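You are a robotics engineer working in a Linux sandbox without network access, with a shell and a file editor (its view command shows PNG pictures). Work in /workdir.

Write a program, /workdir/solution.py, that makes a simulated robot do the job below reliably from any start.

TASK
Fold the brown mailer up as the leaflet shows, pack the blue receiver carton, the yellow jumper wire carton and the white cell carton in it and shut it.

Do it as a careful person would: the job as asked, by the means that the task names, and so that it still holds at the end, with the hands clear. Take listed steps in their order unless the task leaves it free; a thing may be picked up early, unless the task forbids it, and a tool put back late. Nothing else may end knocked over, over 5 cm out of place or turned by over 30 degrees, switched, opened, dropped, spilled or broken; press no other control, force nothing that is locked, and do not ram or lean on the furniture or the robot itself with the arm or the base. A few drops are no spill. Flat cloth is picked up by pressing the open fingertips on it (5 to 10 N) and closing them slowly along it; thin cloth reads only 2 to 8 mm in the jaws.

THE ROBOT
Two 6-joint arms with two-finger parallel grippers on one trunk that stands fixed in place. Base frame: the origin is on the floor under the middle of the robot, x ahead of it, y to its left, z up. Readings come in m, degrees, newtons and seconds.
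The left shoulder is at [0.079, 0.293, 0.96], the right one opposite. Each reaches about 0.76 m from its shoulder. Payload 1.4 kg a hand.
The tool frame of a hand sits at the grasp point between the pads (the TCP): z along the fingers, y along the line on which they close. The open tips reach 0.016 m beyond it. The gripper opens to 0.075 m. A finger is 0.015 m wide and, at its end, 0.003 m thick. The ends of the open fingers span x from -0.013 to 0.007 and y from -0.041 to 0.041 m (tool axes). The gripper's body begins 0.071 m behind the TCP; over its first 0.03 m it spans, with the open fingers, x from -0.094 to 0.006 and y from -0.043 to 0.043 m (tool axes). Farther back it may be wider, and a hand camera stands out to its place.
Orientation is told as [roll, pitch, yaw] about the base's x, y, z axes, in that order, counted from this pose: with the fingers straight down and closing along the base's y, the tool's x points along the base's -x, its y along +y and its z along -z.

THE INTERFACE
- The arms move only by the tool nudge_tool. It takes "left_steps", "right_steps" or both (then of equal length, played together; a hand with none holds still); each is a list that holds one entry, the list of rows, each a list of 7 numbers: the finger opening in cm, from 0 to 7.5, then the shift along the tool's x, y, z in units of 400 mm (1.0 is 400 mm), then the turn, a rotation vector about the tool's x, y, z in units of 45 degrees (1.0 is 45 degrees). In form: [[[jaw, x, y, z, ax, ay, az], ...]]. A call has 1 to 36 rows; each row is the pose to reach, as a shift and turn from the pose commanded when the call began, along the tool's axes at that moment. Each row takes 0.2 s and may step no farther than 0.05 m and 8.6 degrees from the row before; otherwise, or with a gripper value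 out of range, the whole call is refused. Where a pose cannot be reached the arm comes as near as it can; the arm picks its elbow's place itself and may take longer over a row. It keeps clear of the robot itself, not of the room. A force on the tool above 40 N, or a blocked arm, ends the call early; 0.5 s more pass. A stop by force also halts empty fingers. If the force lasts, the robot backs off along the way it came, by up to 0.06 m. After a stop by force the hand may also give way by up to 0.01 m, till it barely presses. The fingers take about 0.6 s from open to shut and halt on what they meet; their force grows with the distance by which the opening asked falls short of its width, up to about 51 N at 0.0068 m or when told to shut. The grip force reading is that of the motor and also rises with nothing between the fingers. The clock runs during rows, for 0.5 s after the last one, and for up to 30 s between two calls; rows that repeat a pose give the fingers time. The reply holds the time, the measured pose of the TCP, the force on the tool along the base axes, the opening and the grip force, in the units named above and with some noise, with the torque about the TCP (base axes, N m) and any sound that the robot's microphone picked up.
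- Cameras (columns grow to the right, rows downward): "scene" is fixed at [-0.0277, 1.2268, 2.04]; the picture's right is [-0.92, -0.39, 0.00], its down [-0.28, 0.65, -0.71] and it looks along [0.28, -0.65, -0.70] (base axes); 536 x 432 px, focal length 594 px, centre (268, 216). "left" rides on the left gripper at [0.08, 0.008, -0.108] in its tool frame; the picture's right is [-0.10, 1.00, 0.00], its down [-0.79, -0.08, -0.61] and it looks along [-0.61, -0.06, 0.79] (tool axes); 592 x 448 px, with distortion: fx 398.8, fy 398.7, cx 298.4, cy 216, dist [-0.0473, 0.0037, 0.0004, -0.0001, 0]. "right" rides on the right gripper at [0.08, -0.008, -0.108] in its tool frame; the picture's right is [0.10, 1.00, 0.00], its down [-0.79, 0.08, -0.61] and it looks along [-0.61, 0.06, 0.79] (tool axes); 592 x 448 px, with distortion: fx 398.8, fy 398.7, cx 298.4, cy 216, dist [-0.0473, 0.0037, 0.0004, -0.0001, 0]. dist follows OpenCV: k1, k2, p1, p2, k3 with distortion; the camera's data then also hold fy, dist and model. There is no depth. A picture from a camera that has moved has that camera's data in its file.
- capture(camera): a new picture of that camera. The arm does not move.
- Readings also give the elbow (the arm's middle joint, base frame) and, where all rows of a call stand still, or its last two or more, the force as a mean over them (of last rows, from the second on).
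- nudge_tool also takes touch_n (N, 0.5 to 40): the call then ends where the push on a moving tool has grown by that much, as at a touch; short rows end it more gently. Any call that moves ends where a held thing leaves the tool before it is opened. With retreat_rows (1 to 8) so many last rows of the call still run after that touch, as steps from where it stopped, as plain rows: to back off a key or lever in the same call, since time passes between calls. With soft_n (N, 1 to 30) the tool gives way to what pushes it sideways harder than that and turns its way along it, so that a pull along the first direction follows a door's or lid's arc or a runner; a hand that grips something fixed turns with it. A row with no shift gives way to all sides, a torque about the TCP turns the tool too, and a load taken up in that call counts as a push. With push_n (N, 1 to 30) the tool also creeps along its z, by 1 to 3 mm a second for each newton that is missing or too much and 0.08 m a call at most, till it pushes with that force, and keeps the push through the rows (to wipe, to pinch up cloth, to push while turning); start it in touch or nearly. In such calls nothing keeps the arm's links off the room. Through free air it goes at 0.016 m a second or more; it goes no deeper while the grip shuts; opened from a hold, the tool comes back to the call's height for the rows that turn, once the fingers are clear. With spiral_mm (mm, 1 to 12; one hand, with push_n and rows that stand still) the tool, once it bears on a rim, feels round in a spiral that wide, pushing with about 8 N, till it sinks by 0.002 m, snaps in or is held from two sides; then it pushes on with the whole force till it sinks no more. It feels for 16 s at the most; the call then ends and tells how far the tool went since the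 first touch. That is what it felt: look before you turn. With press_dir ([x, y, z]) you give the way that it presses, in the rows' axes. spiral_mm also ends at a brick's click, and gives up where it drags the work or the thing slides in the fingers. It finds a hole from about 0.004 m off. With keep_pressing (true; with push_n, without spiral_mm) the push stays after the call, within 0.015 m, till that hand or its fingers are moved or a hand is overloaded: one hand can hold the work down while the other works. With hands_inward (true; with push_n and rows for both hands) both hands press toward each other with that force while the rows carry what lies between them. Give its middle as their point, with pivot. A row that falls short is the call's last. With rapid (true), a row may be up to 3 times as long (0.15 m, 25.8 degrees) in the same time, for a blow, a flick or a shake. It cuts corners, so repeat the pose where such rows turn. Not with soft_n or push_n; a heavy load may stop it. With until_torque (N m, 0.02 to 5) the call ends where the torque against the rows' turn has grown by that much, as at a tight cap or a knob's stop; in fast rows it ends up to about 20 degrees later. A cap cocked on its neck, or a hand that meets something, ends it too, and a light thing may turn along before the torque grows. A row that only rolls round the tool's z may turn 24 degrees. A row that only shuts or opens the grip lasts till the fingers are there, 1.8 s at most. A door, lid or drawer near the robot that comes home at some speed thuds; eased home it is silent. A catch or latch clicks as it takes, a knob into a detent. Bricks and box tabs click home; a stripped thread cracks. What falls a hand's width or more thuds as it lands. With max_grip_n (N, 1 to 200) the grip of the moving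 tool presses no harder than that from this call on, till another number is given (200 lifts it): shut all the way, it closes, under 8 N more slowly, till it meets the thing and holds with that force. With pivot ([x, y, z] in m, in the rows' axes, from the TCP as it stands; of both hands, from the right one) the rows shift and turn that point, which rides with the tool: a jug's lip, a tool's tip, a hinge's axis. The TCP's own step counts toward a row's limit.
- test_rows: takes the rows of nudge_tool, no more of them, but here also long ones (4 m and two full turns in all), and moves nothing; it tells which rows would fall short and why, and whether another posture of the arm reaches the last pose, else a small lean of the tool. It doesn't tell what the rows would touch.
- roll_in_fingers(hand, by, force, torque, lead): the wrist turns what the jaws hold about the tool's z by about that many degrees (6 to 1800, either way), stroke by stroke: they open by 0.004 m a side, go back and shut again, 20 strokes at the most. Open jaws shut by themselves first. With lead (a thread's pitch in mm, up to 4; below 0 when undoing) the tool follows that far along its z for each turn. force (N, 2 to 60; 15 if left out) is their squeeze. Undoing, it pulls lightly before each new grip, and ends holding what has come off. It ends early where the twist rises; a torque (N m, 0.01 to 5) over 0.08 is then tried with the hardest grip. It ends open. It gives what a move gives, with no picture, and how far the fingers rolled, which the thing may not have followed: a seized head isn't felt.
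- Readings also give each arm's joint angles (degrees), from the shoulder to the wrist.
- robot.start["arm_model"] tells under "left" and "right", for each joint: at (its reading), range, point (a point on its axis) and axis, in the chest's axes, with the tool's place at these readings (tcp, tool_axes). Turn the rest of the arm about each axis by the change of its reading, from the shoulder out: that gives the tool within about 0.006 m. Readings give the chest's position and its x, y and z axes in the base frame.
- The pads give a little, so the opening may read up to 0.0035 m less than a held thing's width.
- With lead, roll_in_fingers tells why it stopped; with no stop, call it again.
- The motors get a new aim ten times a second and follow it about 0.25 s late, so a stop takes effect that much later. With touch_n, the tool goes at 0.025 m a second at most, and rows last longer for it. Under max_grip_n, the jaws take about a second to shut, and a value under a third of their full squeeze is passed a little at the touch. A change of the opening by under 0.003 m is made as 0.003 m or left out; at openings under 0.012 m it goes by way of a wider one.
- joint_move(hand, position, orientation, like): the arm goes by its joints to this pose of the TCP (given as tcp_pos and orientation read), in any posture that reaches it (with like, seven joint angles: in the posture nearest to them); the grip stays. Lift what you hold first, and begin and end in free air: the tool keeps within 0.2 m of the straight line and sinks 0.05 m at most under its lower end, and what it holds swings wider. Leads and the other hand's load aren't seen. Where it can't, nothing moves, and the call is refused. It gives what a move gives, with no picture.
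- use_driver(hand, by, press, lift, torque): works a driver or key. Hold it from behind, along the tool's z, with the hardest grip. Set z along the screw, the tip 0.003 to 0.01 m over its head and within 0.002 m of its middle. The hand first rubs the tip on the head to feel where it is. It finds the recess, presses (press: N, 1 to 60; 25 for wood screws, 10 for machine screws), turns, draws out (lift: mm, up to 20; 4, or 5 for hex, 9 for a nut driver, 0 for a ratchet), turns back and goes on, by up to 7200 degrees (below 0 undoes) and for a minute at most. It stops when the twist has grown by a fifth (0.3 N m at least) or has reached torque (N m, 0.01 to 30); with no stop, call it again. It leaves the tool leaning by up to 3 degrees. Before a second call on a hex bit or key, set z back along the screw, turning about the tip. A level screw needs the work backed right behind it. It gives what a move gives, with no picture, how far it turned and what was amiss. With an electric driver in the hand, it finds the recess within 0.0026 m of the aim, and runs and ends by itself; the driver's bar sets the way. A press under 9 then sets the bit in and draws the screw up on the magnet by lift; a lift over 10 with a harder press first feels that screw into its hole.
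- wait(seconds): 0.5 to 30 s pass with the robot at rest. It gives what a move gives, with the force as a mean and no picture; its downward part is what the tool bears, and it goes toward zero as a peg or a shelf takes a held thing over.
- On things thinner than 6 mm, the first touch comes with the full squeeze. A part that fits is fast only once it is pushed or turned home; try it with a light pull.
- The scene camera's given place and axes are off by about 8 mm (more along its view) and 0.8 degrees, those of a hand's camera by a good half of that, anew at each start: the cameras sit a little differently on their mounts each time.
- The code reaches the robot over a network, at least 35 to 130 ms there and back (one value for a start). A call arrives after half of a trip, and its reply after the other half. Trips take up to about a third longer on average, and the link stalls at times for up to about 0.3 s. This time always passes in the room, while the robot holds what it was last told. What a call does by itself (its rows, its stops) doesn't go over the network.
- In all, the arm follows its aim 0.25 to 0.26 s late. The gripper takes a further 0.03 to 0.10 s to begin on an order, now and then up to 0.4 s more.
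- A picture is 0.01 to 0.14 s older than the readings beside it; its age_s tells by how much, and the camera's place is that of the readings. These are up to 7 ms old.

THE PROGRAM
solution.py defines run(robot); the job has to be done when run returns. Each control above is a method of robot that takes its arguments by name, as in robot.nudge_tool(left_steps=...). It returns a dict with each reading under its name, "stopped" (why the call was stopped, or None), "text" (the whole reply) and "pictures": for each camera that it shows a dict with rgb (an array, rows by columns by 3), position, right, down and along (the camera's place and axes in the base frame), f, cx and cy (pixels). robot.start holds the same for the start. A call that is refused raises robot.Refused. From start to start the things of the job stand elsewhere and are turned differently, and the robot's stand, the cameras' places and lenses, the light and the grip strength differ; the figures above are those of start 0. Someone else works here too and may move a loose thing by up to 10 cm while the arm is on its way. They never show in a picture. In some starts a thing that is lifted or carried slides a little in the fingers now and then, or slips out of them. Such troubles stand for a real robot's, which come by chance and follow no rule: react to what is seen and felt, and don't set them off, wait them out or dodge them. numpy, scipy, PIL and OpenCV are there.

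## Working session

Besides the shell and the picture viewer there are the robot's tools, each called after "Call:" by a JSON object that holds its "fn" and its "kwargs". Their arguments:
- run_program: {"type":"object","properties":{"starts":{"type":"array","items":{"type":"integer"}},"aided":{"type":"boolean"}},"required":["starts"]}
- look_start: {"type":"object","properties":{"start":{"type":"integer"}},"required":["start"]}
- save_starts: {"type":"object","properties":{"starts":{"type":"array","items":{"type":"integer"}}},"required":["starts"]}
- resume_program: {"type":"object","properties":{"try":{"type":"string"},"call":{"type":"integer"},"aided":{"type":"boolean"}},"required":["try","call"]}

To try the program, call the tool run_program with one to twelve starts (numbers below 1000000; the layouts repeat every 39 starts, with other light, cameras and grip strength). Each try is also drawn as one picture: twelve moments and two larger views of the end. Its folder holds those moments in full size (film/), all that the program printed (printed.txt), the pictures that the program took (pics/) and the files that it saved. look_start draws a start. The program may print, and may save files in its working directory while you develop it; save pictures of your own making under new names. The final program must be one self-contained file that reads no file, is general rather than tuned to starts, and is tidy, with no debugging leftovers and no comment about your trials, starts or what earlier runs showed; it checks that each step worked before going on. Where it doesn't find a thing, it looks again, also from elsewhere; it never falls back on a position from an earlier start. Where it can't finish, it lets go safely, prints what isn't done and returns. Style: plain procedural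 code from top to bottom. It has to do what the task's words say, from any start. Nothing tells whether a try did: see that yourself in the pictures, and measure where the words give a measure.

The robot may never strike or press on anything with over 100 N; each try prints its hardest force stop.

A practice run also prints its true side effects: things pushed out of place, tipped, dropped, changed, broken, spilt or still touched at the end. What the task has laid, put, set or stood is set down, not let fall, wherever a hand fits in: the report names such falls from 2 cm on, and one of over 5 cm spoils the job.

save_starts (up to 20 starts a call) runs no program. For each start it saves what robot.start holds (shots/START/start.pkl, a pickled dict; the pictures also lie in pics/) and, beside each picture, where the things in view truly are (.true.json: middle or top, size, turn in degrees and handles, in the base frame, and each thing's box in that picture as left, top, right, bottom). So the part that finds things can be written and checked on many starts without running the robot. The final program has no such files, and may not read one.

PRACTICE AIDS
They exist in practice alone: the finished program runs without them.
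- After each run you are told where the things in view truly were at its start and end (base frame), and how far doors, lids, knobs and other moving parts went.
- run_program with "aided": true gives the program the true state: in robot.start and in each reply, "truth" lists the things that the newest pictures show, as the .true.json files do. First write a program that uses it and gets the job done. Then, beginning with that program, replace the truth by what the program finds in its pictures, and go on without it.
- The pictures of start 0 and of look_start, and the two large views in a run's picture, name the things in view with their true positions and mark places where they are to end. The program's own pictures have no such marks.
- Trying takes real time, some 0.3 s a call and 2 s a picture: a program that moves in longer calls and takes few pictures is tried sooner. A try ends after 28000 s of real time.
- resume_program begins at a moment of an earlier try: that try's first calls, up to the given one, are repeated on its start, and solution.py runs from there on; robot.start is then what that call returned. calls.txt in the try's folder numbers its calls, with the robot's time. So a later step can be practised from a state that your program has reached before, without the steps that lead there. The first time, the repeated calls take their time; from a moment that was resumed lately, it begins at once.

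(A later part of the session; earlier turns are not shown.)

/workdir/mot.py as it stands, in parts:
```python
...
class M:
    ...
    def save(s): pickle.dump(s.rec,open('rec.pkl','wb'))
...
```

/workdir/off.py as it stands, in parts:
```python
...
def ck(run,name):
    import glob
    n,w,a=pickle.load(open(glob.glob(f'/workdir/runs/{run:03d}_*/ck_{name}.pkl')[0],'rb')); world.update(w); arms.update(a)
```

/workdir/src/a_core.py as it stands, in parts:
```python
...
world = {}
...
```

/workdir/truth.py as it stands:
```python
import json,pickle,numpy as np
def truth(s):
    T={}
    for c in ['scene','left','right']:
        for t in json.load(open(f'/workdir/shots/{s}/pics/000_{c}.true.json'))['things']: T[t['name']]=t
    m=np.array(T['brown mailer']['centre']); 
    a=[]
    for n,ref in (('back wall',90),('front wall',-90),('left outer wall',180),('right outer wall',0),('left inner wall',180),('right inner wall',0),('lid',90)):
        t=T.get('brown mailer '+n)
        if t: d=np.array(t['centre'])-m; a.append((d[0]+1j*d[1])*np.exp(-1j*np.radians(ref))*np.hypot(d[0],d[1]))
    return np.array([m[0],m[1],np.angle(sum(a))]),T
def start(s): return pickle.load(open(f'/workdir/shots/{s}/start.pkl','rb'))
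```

```bash
cd /workdir && cat dev.py shape.py build.py last.sh off.py mont.py
```

```text
# ---- development helpers (not part of the final program)
import pickle,os,sys,time as _time,traceback
np.set_printoptions(precision=4,suppress=True,linewidth=200)
_LOG=open('log.txt','a')
def log(*a): print(*a,file=_LOG,flush=True)
class Proxy:
    def __init__(s,robot,n=0): s.r=robot;s.n=n;s.start=robot.start;s.Refused=robot.Refused;s.truth={}
    def __getattr__(s,name):
        f=getattr(s.r,name)
        def call(**k):
            s.n+=1; r=f(**k)
            for t in r.get('truth') or []: s.truth[t['name']]=dict(t,n=s.n)
            x=[l for l in r['text'].split('\n') if not l.startswith(('time_s','left_','right_','chest','taken','left joints allow','right joints allow'))]
            if (x or r.get('stopped')) and name!='test_rows': log('  !',s.n,r.get('stopped') or '',' / '.join(x)[:300])
            return r
        return call
def checkpoint(name):
    n=world['robot'].n
    pickle.dump((n,{k:v for k,v in world.items() if k!='robot'},arms),open(f'ck_{name}.pkl','wb')); log('CK',name,n)
def restore(robot,run,name):
    import glob
    n,w,a=pickle.load(open(glob.glob(f'/workdir/runs/{run:03d}_*/ck_{name}.pkl')[0],'rb'))
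    world.update(w);arms.update(a);world['robot']=Proxy(robot,n);world.setdefault('clicks',0)
    for v in arms.values(): v['force']=np.r_[v['force'],np.zeros(6-len(v['force']))]
_SN=[0]
def snap(tag,*cams):
    out=[]
    for c in cams or ('scene',):
        v=take(c);_SN[0]+=1;out.append(v)
        cv2.imwrite(f's{_SN[0]:03d}_{tag}_{c[0]}.png',v['rgb'][:,:,::-1]); pickle.dump(v,open(f's{_SN[0]:03d}.pkl','wb'))
    log(tag,angles()); return out
def angles():
    T=world['robot'].truth; n=world['robot'].n
    s=' '.join(''.join(w[0] for w in k.split()[2:])+('d' if k.endswith('lid') else '')+('g' if k.endswith('wing') else '')+'=%.0f'%t['now'] for k,t in sorted(T.items()) if 'now' in t and t['n']>n-4 and abs(t['now'])>0.6)
    m=T.get('brown mailer')
    return s+(f" | {m['centre']} {m['yaw']} t{m['tilt']}" if m else '')
def where(hand,B=None):
    p=true_pose(hand); g=arms[hand]['goal']
    if B is not None: p=np.linalg.inv(B)@p; g=np.linalg.inv(B)@g
    return f"{hand[0]} at {np.round(p[:3,3]*1000,1)} goal {np.round(g[:3,3]*1000,1)} dq {np.round(np.degrees(inverse(hand,arms[hand]['sent'],arms[hand]['q'])[0]-read_joints(hand)),1)} F {world['reply'][hand+'_contact_force']}"
def test(paths):
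    to_tcp=frame(origin=-TIP);steps={}
    for hand,poses in paths.items():
        back=np.linalg.inv(arms[hand]['sent']@to_tcp);rows=[]
        for pose in poses:
            q=inverse(hand,pose,arms[hand]['q'])[0]; step=back@forward(hand,q-arms[hand]['offset'])@to_tcp
            rows.append(np.r_[100*arms[hand]['jaw'],step[:3,3]/0.4,turn_of(step[:3,:3])/np.radians(45)].tolist())
        steps[hand+'_steps']=[rows]
    return world['robot'].test_rows(**steps)['text']
def low(hand,pose,jaw): return (place(pose,grippts(hand,jaw))[:,2].min()-TABLE)*1000
_move=move
def move(paths,speed=0.15,jaw=None,rest=0,**o):
    for hand,poses in paths.items():
        j=jaw.get(hand) if isinstance(jaw,dict) else jaw; j=arms[hand]['jaw'] if j is None else j
        for k,p in enumerate(poses):
            p=p[0] if isinstance(p,tuple) else p
            z=low(hand,p,max(j,arms[hand]['jaw']) if k==0 else j)
            if z<-2.5: log(f'  ?? {hand} stop {k} is {z:.0f} mm under the table')
    ok=_move(paths,speed,jaw,rest,**o)
    c=clearance(read_joints('left')+arms['left']['offset'],arms['left']['jaw'],read_joints('right')+arms['right']['offset'],arms['right']['jaw'])
    if c[0]<0.008: log(f'  ?? arms {c[0]*1000:.0f} mm apart {c[1]} {c[2]}')
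    if not ok and not o: raise Unfinished('stopped')
    return ok
def mark(tag,hand=None,cams=None):
    if hand: log('   ',where(hand,world.get('bench')))
    snap(tag,*(cams or ('scene',)))
def true_box():
    m=world['robot'].truth['brown mailer']; T=flat_frame(*m['centre'][:2],np.radians(m['yaw']))
    return world['corr']@T
def trace(hand,force,lag):
    B=np.linalg.inv(world['bench']); log(f'    f={force:.1f} lag={lag*1000:.1f}',np.round((B@true_pose(hand))[:3,3]*1000),np.round((B@arms[hand]['goal'])[:3,3]*1000))
# offline shape model of the arms (needs the library's names)
from scipy.spatial import cKDTree
PROF=np.array([(0,-5,2),(13,-16,4),(25,-27,6),(35,-36,9.5),(50,-50,16),(60,-63,21),(66,-78,24),(71,-94,26),(88,-94,26)])/1000
def boxpts(lo,hi,s=0.008):
    g=[np.linspace(a,b,max(2,int(np.ceil((b-a)/s))+1)) for a,b in zip(lo,hi)]
    P=np.stack(np.meshgrid(*g,indexing='ij'),-1).reshape(-1,3)
    return P[((P==lo)|(P==hi)).any(1)]
def cylpts(c,axis,r,a,b,s=0.01):
    axis=unit(axis);u=unit(np.cross(axis,X if abs(axis[0])<0.9 else Y));v=np.cross(axis,u);out=[]
    for t in np.linspace(a,b,max(2,int(abs(b-a)/s)+1)):
        for rr in ([r] if a<t<b else np.linspace(r,0.003,3)):
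            w=np.linspace(0,2*np.pi,max(4,int(2*np.pi*rr/s)),endpoint=False); out.append(c+t*axis+rr*(np.outer(np.cos(w),u)+np.outer(np.sin(w),v)))
    return np.vstack(out)
def fingerpts(s=0.004):
    out=[]
    for h in np.arange(0,0.0881,s):
        xb=np.interp(h,PROF[:,0],PROF[:,1]);t=np.interp(h,PROF[:,0],PROF[:,2])
        for x in np.linspace(xb,0.0065,int((0.0065-xb)/(s*1.5))+2):
            for y in (np.linspace(0,t,int(t/s)+2) if x in(xb,0.0065) else (0,t)): out.append((x,y,-h))
    return np.array(out)
FP=fingerpts()
BODY=np.vstack([boxpts((-0.094,-0.043,-0.107),(0.008,0.043,-0.083)),cylpts(np.array([-0.044,0,0]),Z,0.029,-0.205,-0.107),boxpts((-0.092,-0.015,-0.13),(-0.072,0.015,-0.107))])
def campts(hand): 
    y=-0.008*SIDE[hand]; return np.vstack([boxpts((-0.016,y-0.004,-0.143),(0.08,y+0.004,-0.135)),boxpts((0.072,y-0.014,-0.152),(0.104,y+0.014,-0.12))])
def grippts(hand,jaw,parts=False):
    d={'f-':(FP+(0,jaw/2,0))*(1,-1,1),'f+':FP+(0,jaw/2,0),'body':BODY,'cam':campts(hand)}
    return d if parts else np.vstack(list(d.values()))
def chain(hand,q):
    arm=arms[hand];axes,origin=np.eye(3),np.zeros(3);P=[];L=[]
    for i in range(6):
        p,l=arm['point'][i],arm['axis'][i];P.append(axes@p+origin);L.append(axes@l)
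        axes=axes@turn(l*(q[i]-arm['at'][i]));origin=P[-1]-axes@p
    return np.array(P),np.array(L),frame(axes,origin)@arm['home']
def armpts(hand,q,jaw):
    P,L,T=chain(hand,q); d={k:place(T,v) for k,v in grippts(hand,jaw,True).items()}
    w5=place(T,(-0.044,0,-0.185))
    d['m5']=cylpts(w5,P[4]-w5,0.033,0.03,0.10); d['m4']=cylpts(P[3],L[3],0.032,-0.036,0.036)
    up=np.cross(L[2],unit(P[3]-P[2]))
    d['fore']=cylpts(P[3],P[2]-P[3],0.034,0.0,np.linalg.norm(P[3]-P[2]),0.015)
    d['upper']=cylpts(P[1],P[2]-P[1],0.036,0.0,np.linalg.norm(P[2]-P[1])+0.03,0.02)
    return d
def clearance(ql,jl,qr,jr):
    A=armpts('left',ql,jl);Bq=armpts('right',qr,jr)
    la=np.concatenate([[k]*len(v) for k,v in A.items()]);lb=np.concatenate([[k]*len(v) for k,v in Bq.items()])
    d,i=cKDTree(np.vstack(list(Bq.values()))).query(np.vstack(list(A.values())),distance_upper_bound=0.12);k=d.argmin()
    return (d[k],la[k],lb[i[k]]) if d[k]<1 else (0.12,'','')
def ik(hand,pose):
    b=np.radians(bearing(hand,pose[:3,3])); best=None
    for q6 in (0,1.5,-1.5):
        q,m=inverse(hand,pose,np.array([b,0.6,1.6,0.9,1.57,q6]))
        if m<1e-4: return q
    return None
def panel_dist(P,box,angles):
    out={}
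    for name,T in panel_poses(box,angles).items():
        if name is None: continue
        L=(P-T[:3,3])@T[:3,:3]; C=PANELS[name][3]; a=C; b=np.roll(C,-1,0); d=b-a
        t=np.clip(((L[:,None,:2]-a)*d).sum(-1)/((d*d).sum(-1)+1e-12),0,1); e=np.linalg.norm(L[:,None,:2]-a-t[...,None]*d,axis=-1).min(1)
        cross=((a[:,1]>L[:,None,1])!=(b[:,1]>L[:,None,1]))&(L[:,None,0]<a[:,0]+(L[:,None,1]-a[:,1])*d[:,0]/(d[:,1]+1e-12))
        e=np.where(cross.sum(1)%2==1,0,e); h=np.abs(L[:,2]-0.0015)-0.0015
        D=np.where(e>0,np.hypot(e,np.maximum(h,0)),h); out[name]=(D.min(),D.argmin())
    return out
def near(hand,pose,jaw,box,angles,within=0.012,other=None):
    q=ik(hand,pose)
    if q is None: return 'UNREACHABLE'
    d=armpts(hand,q,jaw); d.pop('upper'); P=np.vstack(list(d.values())); lab=np.concatenate([[k]*len(v) for k,v in d.items()]); Lp=place(np.linalg.inv(pose),P)
    s=' '.join(f"{n}:{v*1000:.0f}({lab[i]}{-Lp[i,2]*1000:.0f})" for n,(v,i) in panel_dist(P,box,angles).items() if v<within)
    if P[:,2].min()<TABLE+within: s+=f' table:{(P[:,2].min()-TABLE)*1000:.0f}({lab[P[:,2].argmin()]})'
    lo=P[P[:,2]<0.9]
    if len(lo) and lo[:,0].min()<0.19: s+=f' shelf x={lo[:,0].min():.3f}'
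    m=np.degrees(np.minimum(q-arms[hand]['range'][:,0],arms[hand]['range'][:,1]-q))
    if m.min()<12: s+=f' J{m.argmin()+1} margin {m.min():.0f}'
    if other is not None:
        oh='left' if hand=='right' else 'right'; qo=ik(oh,other)
        c=clearance(q,jaw,qo,0) if hand=='left' else clearance(qo,0,q,jaw)
        if c[0]<0.05: s+=f' ARMS {c[0]*1000:.0f} {c[1]}/{c[2]}'
    return s
import sys,glob
def lib(): return '\n\n'.join(open(f).read() for f in sorted(glob.glob('/workdir/src/*.py')))
if __name__=='__main__':
    files=sys.argv[1:] or ['shape.py','dev.py','e.py']
    open('/workdir/solution.py','w').write(lib()+''.join('\n\n'+open('/workdir/'+f).read() for f in files))
#!/bin/bash
# usage: last.sh [cols scale [glob]]
d=$(ls -d /workdir/runs/* | tail -1); echo $d; cat $d/log.txt | cut -c1-${W:-220} | tail -${N:-70}; tail -8 $d/printed.txt | cut -c1-200
[ -n "$1" ] && python3 /workdir/mont.py $1 $2 $(ls $d/${3:-s*.png})
import build,types
exec(build.lib())
from truth import truth,start
np.set_printoptions(precision=2,suppress=True,linewidth=200)
def begin(s):
    d=start(s); world.clear(); arms.clear(); set_up(types.SimpleNamespace(start=d)); return {n:view_of(n,d['pictures'][n]) for n in d['pictures']}
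import pickle,re
exec(open('/workdir/shape.py').read())
def ck(run,name):
    import glob
    n,w,a=pickle.load(open(glob.glob(f'/workdir/runs/{run:03d}_*/ck_{name}.pkl')[0],'rb')); world.update(w); arms.update(a)
import sys,glob
from PIL import Image,ImageDraw
def mont(files,out,cols=4,sc=0.75,rot=False):
    ims=[Image.open(f).convert('RGB') for f in files]
    w=int(max(i.width for i in ims)*sc);h=int(max(i.height for i in ims)*sc)
    rows=(len(ims)+cols-1)//cols
    W=Image.new('RGB',(w*min(cols,len(ims)),h*rows))
    for k,(i,f) in enumerate(zip(ims,files)):
        i=i.resize((int(i.width*sc),int(i.height*sc)),Image.LANCZOS)
        ImageDraw.Draw(i).text((3,3),f.split('/')[-1][:-4],fill=(255,255,0))
        W.paste(i,((k%cols)*w,(k//cols)*h))
    W.save(out)
if __name__=='__main__':
    mont(sys.argv[3:],'/workdir/v/a.png',int(sys.argv[1]),float(sys.argv[2]))
```

```bash
cd /workdir && d=runs/045_start2; ls $d | head -60; cat $d/log.txt | tail -50 | cut -c1-200
```

```text
calls.txt
ck_ears.pkl
ck_moved.pkl
ck_sides.pkl
film
film.png
log.txt
pics
printed.txt
s001.pkl
s001_x_s.png
s002.pkl
s002_x_s.png
s003.pkl
s003_moved_s.png
s004.pkl
s004_flap_s.png
s005.pkl
s005_flap_r.png
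s006.pkl
s006_set_s.png
s007.pkl
s007_flap_s.png
s008.pkl
s008_flap_r.png
s009.pkl
s009_set_s.png
s010.pkl
s010_upright_s.png
s011.pkl
s011_x_s.png
s012.pkl
s012_touch_s.png
s013.pkl
s013_up_s.png
s014.pkl
s014_under_s.png
s015.pkl
s015_let_s.png
s016.pkl
s016_r75_s.png
s017.pkl
s017_r90_s.png
s018.pkl
s018_r105_s.png
s019.pkl
s019_r120_s.png
s020.pkl
s020_r135_s.png
s021.pkl
s021_r150_s.png
s022.pkl
s022_r165_s.png
s023.pkl
s023_palm_s.png
s024.pkl
s024_palm_r.png
s025.pkl
s025_pinched_s.png
solution.py
flap bw=88 fw=88 lbe=90 lfe=90 liw=100 llwg=15 low=90 lwt=81 rbe=80 rfe=139 tf=1 | [0.447, 0.125, 0.743] -90.0 t2
    r at [ -39.2 -135.7  102.5] goal [ -49.9 -138.3   93. ] dq [ 0.2 -0.7  0.   2.1 -0.7 -0.6] F [5.2, 4.4, -0.6]
set bw=88 fw=88 lbe=90 lfe=90 liw=100 llwg=15 low=90 lwt=80 rbe=80 rfe=87 | [0.445, 0.125, 0.743] -90.0 t1
CK ears 370
    r at [ 60.  -75.8  28.6] goal [ 61.5 -71.7  31.9] dq [ 1.1 -0.7 -1.7  0.7 -0.1  1.6] F [10.8, 1.6, -5.2]
upright bw=88 fw=88 lbe=90 lfe=90 liw=100 llwg=15 low=90 lwt=80 rbe=80 rfe=87 | [0.445, 0.125, 0.743] -90.0 t1
x bw=88 fw=88 lbe=90 lfe=90 liw=100 llwg=15 low=90 lwt=80 rbe=80 rfe=87 | [0.445, 0.125, 0.743] -90.0 t1
    r at [  -8.5 -200.2    3.4] goal [  -7.7 -201.4    2.9] dq [ 1.6  2.6 -4.5  0.7 -4.2  2. ] F [-7.3, -7.1, 0.4]
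touch bw=88 fw=88 lbe=90 lfe=90 liw=100 llwg=15 low=90 lwt=80 rbe=80 | [0.445, 0.125, 0.743] -90.0 t1
    r at [  -7.7 -199.7   12.2] goal [  -7.7 -200.4   18.9] dq [ 1.7 -0.9 -4.3  1.4 -4.   1.9] F [0.7, -5.0, -4.5]
up bw=88 fw=88 lbe=90 lfe=90 liw=100 llwg=15 low=90 lwt=80 rbe=80 row=2 rwt=1 | [0.445, 0.125, 0.743] -90.0 t1
    r at [  -4.4 -200.6   27.7] goal [  -4.8 -192.5   30.5] dq [ 0.6  1.9 -2.3  1.6 -1.3 -0. ] F [-5.0, 0.4, 2.4]
under bw=88 fw=88 lbe=90 lfe=90 liw=100 llwg=15 low=90 lwt=80 rbe=80 rfe=87 riw=3 row=6 rwt=3 | [0.445, 0.126, 0.743] -90.0 t1
    r at [   9.5 -210.5  113.8] goal [   0.  -206.2  104.6] dq [ 0.5 -0.1 -1.5  3.  -0.8 -1. ] F [3.9, 1.7, -2.5]
let bw=88 fw=88 lbe=90 lfe=90 liw=100 llwg=15 low=90 lwt=80 rfe=87 riw=1 row=78 rwt=1 | [0.445, 0.126, 0.743] -90.0 t1
    f=1.0 lag=2.7 [   1. -179.   80.] [   4. -174.   79.]
    f=1.3 lag=1.5 [   2. -154.   99.] [   4. -151.   97.]
    f=1.5 lag=1.3 [   3. -126.  110.] [   8. -124.  110.]
    f=1.6 lag=1.7 [  7. -97. 117.] [ 12. -95. 114.]
    f=1.8 lag=0.9 [ 10. -90. 111.] [ 16. -89. 110.]
    f=2.0 lag=2.9 [ 14. -84. 103.] [ 20. -80. 106.]
    f=2.5 lag=1.6 [ 17. -81.  93.] [ 24. -74.  98.]
    f=2.8 lag=-2.9 [ 20. -76.  83.] [ 28. -73.  88.]
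    f=2.3 lag=-2.7 [ 21. -76.  75.] [ 28. -76.  78.]
    r at [ 21.1 -76.3  75.1] goal [ 27.7 -75.6  78.1] dq [ 0.4  3.6 -3.6  4.5  1.3 -1.2] F [-5.6, -5.3, 1.7]
r75 fw=88 lbe=90 lfe=90 liw=100 low=90 lwt=80 rbe=90 rfe=90 riw=11 row=90 rwt=70 | [0.445, 0.126, 0.742] -90.0 t1
    f=2.0 lag=-1.8 [ 24. -81.  68.] [ 28. -76.  70.]
    r at [ 24.1 -80.8  68.2] goal [ 27.7 -75.6  69.9] dq [ 0.5  3.9 -4.3  5.2  0.8 -0.8] F [-4.4, -6.8, 1.9]
r90 fw=88 lbe=90 lfe=90 liw=100 low=90 lwt=80 rbe=90 rfe=90 riw=10 row=90 rwt=86 | [0.445, 0.126, 0.742] -90.0 t1
    f=1.8 lag=-0.6 [ 27. -82.  60.] [ 28. -76.  59.]
    r at [ 26.7 -82.   60. ] goal [ 27.7 -76.   59. ] dq [ 0.2  3.7 -3.   2.3  0.7 -1. ] F [-2.6, -1.1, 3.4]
r105 bw=88 fw=88 lbe=90 lfe=90 liw=100 low=90 lwt=80 rbe=89 rfe=89 riw=11 row=88 rwt=98 | [0.445, 0.126, 0.742] -90.0 t1
    f=1.8 lag=5.6 [ 30. -78.  56.] [ 28. -76.  49.]
    r at [ 30.5 -77.8  56.3] goal [ 27.7 -75.8  48.6] dq [ 0.2  4.  -2.5  3.   1.1 -1. ] F [-1.0, -2.0, 4.2]
r120 bw=88 lbe=90 lfe=90 liw=100 low=90 lwt=80 rbe=89 rfe=89 riw=15 row=88 rwt=99 | [0.445, 0.126, 0.742] -90.0 t1
    f=2.2 lag=3.4 [ 33. -80.  48.] [ 28. -75.  39.]
    r at [ 32.8 -79.6  48.4] goal [ 27.7 -75.4  39.5] dq [ 0.2  4.  -2.2  3.6  1.  -0.8] F [-1.5, -1.6, 5.3]
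r135 bw=88 lbe=90 lfe=90 liw=100 low=90 lwt=80 rbe=89 rfe=89 riw=32 row=88 rwt=99 | [0.445, 0.126, 0.742] -90.0 t1
    f=2.4 lag=5.9 [ 34. -79.  46.] [ 28. -79.  32.]
    r at [ 34.1 -79.4  45.6] goal [ 27.7 -78.5  32.3] dq [-0.6  4.1 -1.3  3.2  0.5 -1.1] F [-1.9, 2.2, 6.1]
r150 bw=88 lbe=90 lfe=90 liw=100 low=90 lwt=80 rbe=89 rfe=89 riw=39 row=89 rwt=98 | [0.444, 0.125, 0.742] -90.0 t1
    f=2.8 lag=1.8 [ 35. -84.  40.] [ 28. -83.  28.]
    r at [ 34.6 -84.1  39.8] goal [ 27.7 -82.7  27.5] dq [-0.8  3.8 -1.3  3.6  0.2 -1.4] F [1.2, 5.3, 3.1]
r165 bw=88 lbe=90 lfe=90 liw=100 low=90 lwt=80 rbe=89 rfe=89 riw=61 row=89 rwt=98 | [0.444, 0.125, 0.742] -90.0 t1
    r at [ 34.  -81.9  34.3] goal [ 28. -87.  13.] dq [-0.4  8.3  0.2  5.4 -2.8 -0.1] F [-8.0, -4.5, 21.3]
palm bw=88 fw=88 lbe=90 lfe=90 liw=100 low=90 lwt=80 rbe=90 rfe=90 riw=74 row=90 rwt=89 | [0.444, 0.126, 0.741] -89.0 t0
0.0168 0
    r at [ 34.2 -81.9  34.4] goal [ 28. -87.  13.] dq [-0.4  8.3  0.2  5.5 -2.9 -0.1] F [-7.8, -5.1, 20.5]
pinched bw=88 fw=88 lbe=90 lfe=90 liw=100 low=90 lwt=80 rbe=90 rfe=90 riw=79 row=90 rwt=85 | [0.444, 0.127, 0.741] -89.0 t0
CK sides 421
```

```bash
cd /workdir && d=runs/045_start2; python3 - <<'E'
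from PIL import Image
import glob
d='/workdir/runs/045_start2/'
a=Image.open(d+'s023_palm_s.png').crop((170,90,370,250)).resize((700,560),Image.LANCZOS)
b=Image.open(d+'s024_palm_r.png').resize((740,560),Image.LANCZOS)
W=Image.new('RGB',(1440,560));W.paste(a,(0,0));W.paste(b,(700,0));W.save('/workdir/v/a.png')
E
```

```text
(no output)
```

View /workdir/v/a.png

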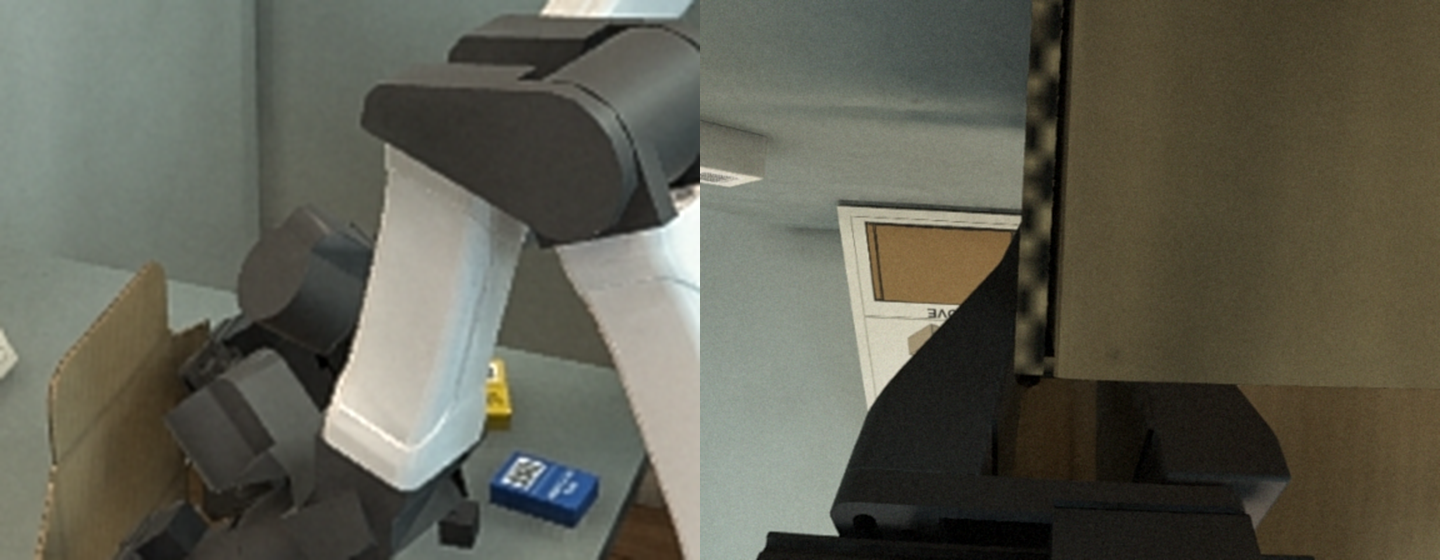

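```bash
cd /workdir && ls runs/007_start2 | head -40; ls runs/007_start2/pics | head -40; cat > o1.py <<'E'
from off import *
ck(7,'cal')
print(world.keys())
E
python3 o1.py
```

```text
calls.txt
ck_cal.pkl
film
film.png
log.txt
pics
printed.txt
solution.py
000_left.json
000_left.png
000_right.json
000_right.png
000_scene.json
000_scene.png
004_scene.json
004_scene.png
006_left.json
006_left.png
009_left.json
009_left.png
011_left.json
011_left.png
014_left.json
014_left.png
016_left.json
016_left.png
019_left.json
019_left.png
023_right.json
023_right.png
025_right.json
025_right.png
028_right.json
028_right.png
030_right.json
030_right.png
033_right.json
033_right.png
dict_keys(['reply', 'calibration', 'box'])
```

```bash
cd /workdir && python3 mont.py 4 0.6 runs/007_start2/pics/0{06,09,11,14,16,19}_left.png runs/007_start2/pics/0{23,25,28,30,33}_right.png
```

```text
(no output)
```

View /workdir/v/a.png

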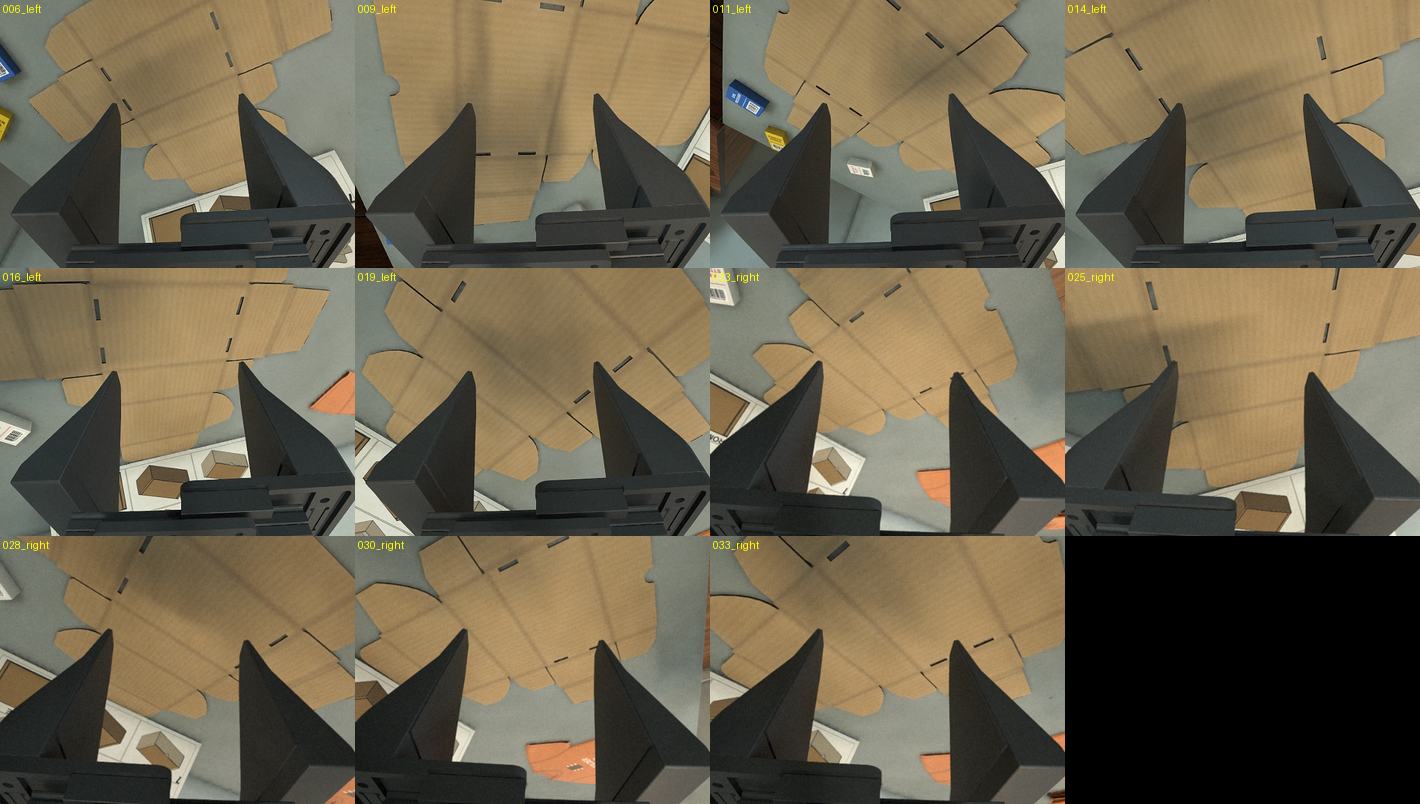

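```bash
cd /workdir && python3 - <<'E'
from PIL import Image
d='/workdir/runs/007_start2/pics/'
a=Image.open(d+'009_left.png').crop((180,235,340,395)).resize((560,560),Image.LANCZOS)
b=Image.open(d+'016_left.png').crop((420,10,580,170)).resize((560,560),Image.LANCZOS)
W=Image.new('RGB',(1120,560));W.paste(a,(0,0));W.paste(b,(560,0));W.save('/workdir/v/a.png')
E
```

```text
(no output)
```

View /workdir/v/a.png

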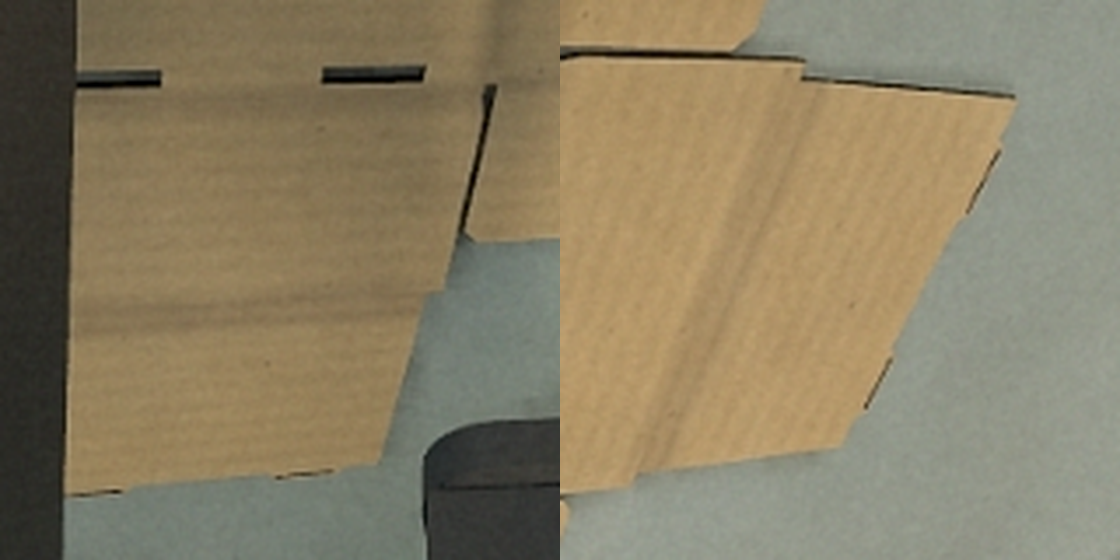

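```bash
cd /workdir && for r in 036 041 042 043 044; do echo == $r; grep -v '  f=' runs/${r}_start2/log.txt | grep -v '^    [lr] at' | tail -14 | cut -c1-170; done; sed -n '/^def run/,$p' runs/044_start2/solution.py
```

```text
== 036
x bw=64 fw=67 lbe=84 lfe=98 rbe=-1 rfe=-1 | [0.435, 0.141, 0.741] -95.0 t0
touch bw=64 fw=67 lbe=84 lfe=98 rbe=-1 rfe=-1 | [0.435, 0.141, 0.741] -95.0 t0
up bw=64 fw=67 lbe=84 lfe=98 liw=1 low=3 lwt=2 rbe=-1 rfe=-1 | [0.435, 0.141, 0.741] -95.0 t0
under bw=64 fw=67 lbe=84 lfe=98 liw=3 low=6 lwt=3 rbe=-1 rfe=-1 | [0.435, 0.141, 0.741] -95.0 t0
raised bw=64 fw=67 lbe=88 lfe=98 liw=6 low=87 lwt=7 rbe=-1 rfe=-1 | [0.434, 0.141, 0.741] -95.0 t0
let bw=64 fw=67 lbe=84 lfe=98 liw=1 low=42 lwt=1 rbe=-1 rfe=-1 | [0.434, 0.141, 0.741] -95.0 t0
CK roll 200
90 bw=64 fw=67 lbe=87 lfe=98 liw=3 low=86 lwt=4 rbe=-1 rfe=-1 | [0.434, 0.141, 0.741] -95.0 t0
r60 bw=64 fw=67 lbe=110 lfe=116 liw=14 low=99 lwt=31 rbe=-1 rfe=-1 | [0.434, 0.141, 0.741] -95.0 t0
r120 bw=64 fw=67 lbe=90 lfe=91 liw=74 low=89 lwt=56 rfe=-1 | [0.433, 0.138, 0.741] -94.0 t0
r165 bw=64 fw=67 lbe=89 lfe=89 liw=106 low=89 lwt=44 rfe=-1 | [0.437, 0.141, 0.741] -96.0 t0
0.0207
pinch bw=64 fw=67 lbe=90 lfe=89 liw=115 low=90 lwt=44 rfe=-1 | [0.437, 0.141, 0.741] -96.0 t0
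free bw=65 fw=68 lbe=84 lfe=86 liw=64 low=56 lwt=32 rfe=-1 | [0.43, 0.133, 0.741] -96.0 t0
== 041
r60 bw=76 fw=90 lbe=93 lfe=98 liw=13 llwg=24 low=91 lwt=47 ld=1 rbe=-1 rfe=-1 | [0.443, 0.132, 0.741] -103.0 t0
r90 bw=77 fw=90 lbe=93 lfe=98 liw=27 llwg=24 low=88 lwt=69 ld=1 rbe=-1 rfe=-1 | [0.443, 0.132, 0.741] -103.0 t0
r120 bw=77 fw=90 lbe=89 lfe=98 liw=60 llwg=24 low=87 lwt=67 ld=1 rbe=-1 rfe=-1 | [0.443, 0.132, 0.741] -103.0 t0
r150 bw=77 fw=90 lbe=89 lfe=94 liw=90 llwg=24 low=89 lwt=61 rbe=-1 rfe=-1 | [0.442, 0.132, 0.741] -102.0 t0
CK r150 263
r165 bw=77 fw=90 lbe=89 lfe=92 liw=106 llwg=24 low=89 lwt=57 rbe=-1 rfe=-1 | [0.442, 0.132, 0.741] -102.0 t0
0.0081
pinch bw=78 fw=90 lbe=90 lfe=90 liw=122 llwg=24 low=90 lwt=57 rbe=-1 rfe=-1 | [0.443, 0.132, 0.741] -103.0 t0
CK pinch 270
free fw=90 lbe=84 lfe=90 liw=66 llwg=18 low=51 lwt=36 rbe=-1 rfe=-1 | [0.443, 0.132, 0.742] -103.0 t0
CK side 275
== 042
behind bw=77 fw=83 lbe=88 lfe=94 liw=69 llwg=24 low=85 lwt=54 ld=1 rbe=-1 rfe=-1 tf=1 | [0.442, 0.133, 0.741] -102.0 t0
pulled bw=87 fw=83 lbe=89 lfe=91 liw=68 llwg=17 low=83 lwt=52 ld=2 rbe=-1 tf=2 | [0.437, 0.137, 0.741] -107.0 t0
CK pulled 277
r150 bw=85 fw=83 lbe=90 lfe=90 liw=86 llwg=16 low=90 lwt=67 ld=2 rbe=-1 tf=2 | [0.434, 0.139, 0.742] -109.0 t0
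r165 bw=86 fw=83 lbe=89 lfe=90 liw=96 llwg=15 low=89 lwt=72 ld=2 rbe=-1 tf=2 | [0.433, 0.136, 0.742] -109.0 t0
0.0084
pinch bw=86 fw=83 lbe=90 lfe=90 liw=112 llwg=5 low=90 lwt=68 ld=5 rbe=-1 rfe=-1 tf=3 | [0.439, 0.13, 0.742] -105.0 t0
CK pinch 289
free bw=84 fw=83 lfe=87 liw=62 llwg=15 low=51 lwt=38 ld=2 rbe=-1 rfe=-1 tf=2 | [0.424, 0.126, 0.741] -116.0 t0
CK side 294
== 043
x bw=86 fw=83 lbe=90 lfe=90 liw=112 llwg=5 low=90 lwt=68 ld=5 rbe=-1 tf=3 | [0.439, 0.13, 0.742] -105.0 t0
loose bw=86 fw=83 lbe=90 lfe=90 liw=110 llwg=11 low=90 lwt=65 ld=2 rbe=-1 tf=2 | [0.436, 0.133, 0.742] -108.0 t0
tilted bw=90 fw=82 lbe=90 lfe=90 liw=112 llwg=15 low=90 lwt=64 ld=2 rbe=-1 rfe=-1 tf=2 | [0.454, 0.127, 0.743] -110.0 t2
p0 bw=91 fw=82 lbe=90 lfe=90 liw=112 llwg=15 low=90 lwt=64 ld=2 rbe=-1 rfe=-1 tf=2 | [0.456, 0.126, 0.742] -110.0 t1
p3 bw=91 fw=83 lbe=90 lfe=90 liw=112 llwg=15 low=90 lwt=63 ld=2 rfe=-1 tf=2 | [0.456, 0.126, 0.742] -110.0 t0
p8 bw=91 fw=83 lbe=90 lfe=90 liw=112 llwg=15 low=90 lwt=63 ld=2 rfe=-1 tf=2 | [0.456, 0.126, 0.742] -110.0 t0
p14 bw=91 fw=83 lbe=90 lfe=90 liw=112 llwg=15 low=90 lwt=63 ld=2 rfe=-1 tf=2 | [0.456, 0.126, 0.742] -110.0 t0
p20 bw=91 fw=83 lbe=90 lfe=90 liw=112 llwg=15 low=90 lwt=63 ld=2 rfe=-1 tf=2 | [0.456, 0.126, 0.742] -110.0 t0
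pressed bw=91 fw=83 lbe=90 lfe=90 liw=112 llwg=15 low=90 lwt=63 ld=2 rfe=-1 tf=2 | [0.456, 0.126, 0.742] -110.0 t0
0.0087
pinch bw=91 fw=83 lbe=90 lfe=90 liw=115 llwg=15 low=90 lwt=65 ld=4 rfe=-1 tf=2 | [0.46, 0.126, 0.743] -108.0 t1
free bw=88 fw=80 lbe=89 lfe=88 liw=87 llwg=15 low=86 lwt=46 ld=2 rbe=-1 rfe=-1 tf=2 | [0.438, 0.158, 0.792] -112.0 t15
CK side 313
== 044
loose bw=86 fw=89 lfe=90 liw=111 llwg=15 low=90 lwt=69 ld=1 rbe=-1 rfe=-1 | [0.442, 0.131, 0.741] -104.0 t0
0.009 6.8
tilted bw=85 fw=88 lfe=90 liw=111 llwg=15 low=90 lwt=69 ld=1 rbe=-1 rfe=-1 tf=1 | [0.457, 0.12, 0.741] -108.0 t0
p3 bw=85 fw=88 lfe=90 liw=111 llwg=15 low=90 lwt=69 ld=1 rbe=-1 rfe=-1 tf=1 | [0.457, 0.12, 0.741] -108.0 t0
p6 fw=88 lfe=90 liw=109 llwg=15 low=90 lwt=71 ld=1 rfe=-1 tf=1 | [0.457, 0.12, 0.741] -108.0 t0
p10 fw=88 lfe=90 liw=107 llwg=15 low=90 lwt=73 ld=1 rfe=-1 tf=1 | [0.457, 0.12, 0.741] -108.0 t0
p15 fw=88 lfe=90 liw=102 llwg=15 low=90 lwt=79 ld=1 rfe=-1 tf=1 | [0.457, 0.12, 0.741] -108.0 t0
p20 fw=88 lfe=90 liw=101 llwg=15 low=90 lwt=79 ld=1 rfe=-1 tf=1 | [0.457, 0.12, 0.741] -107.0 t0
pressed fw=88 lfe=90 liw=101 llwg=15 low=90 lwt=80 ld=1 rfe=-1 tf=1 | [0.457, 0.12, 0.741] -107.0 t0
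  ! 318  heard: click, click
0.0084
pinch fw=88 lfe=90 llwg=15 low=90 lwt=80 ld=1 rfe=-1 tf=1 | [0.457, 0.12, 0.741] -107.0 t0
open bw=88 fw=88 lbe=90 lfe=90 liw=99 llwg=15 low=90 lwt=80 rfe=-1 tf=1 | [0.457, 0.121, 0.742] -107.0 t0
CK side 323
def run(robot):
    restore(robot,42,'pinch'); hand='left'
    go('right',arms['right']['goal']@frame(origin=(0,0,-0.07))); snap('x'); bench=world['bench']=bench_of(true_box())
    go('right',hand_at('right',bench,(-0.04,0.12,0.2),0,-45,-85))
    hold_front('right',bench); mark('held','right'); bench=world['bench']=bench_of(true_box())
    def P(ahead,z,pitch): return hand_at(hand,bench,(ahead,0.0875,z),0,pitch)
    move({hand:[arms[hand]['goal']]},jaw=0.0,rest=3,max_grip_n=4); mark('loose',hand); log(world['reply']['left_grip_width'],world['reply']['left_grip_force'])
    ahead=3*bench[:3,0]
    go(hand,(P(0.015,0.028,-35),ahead),(P(0.028,0.025,-46),ahead),speed=0.03,rest=1); mark('tilted',hand,('scene','left'))
    for z,f in ((0.016,3),(0.011,6),(0.011,10),(0.011,15),(0.011,20)):
        go(hand,(P(0.028,z,-46),-f*Z),speed=0.03,rest=2); mark(f'p{f}',hand)
    snap('pressed','left')
    move({hand:[(P(0.028,z,-46),-f*Z)]},jaw=0.0,rest=4,max_grip_n=200); log(world['reply']['left_grip_width']); mark('pinch',hand,('scene','left'))
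    go(hand,P(0.028,0.02,-46),jaw=0.04,rest=3); mark('open',hand,('scene','right')); checkpoint('side')
```

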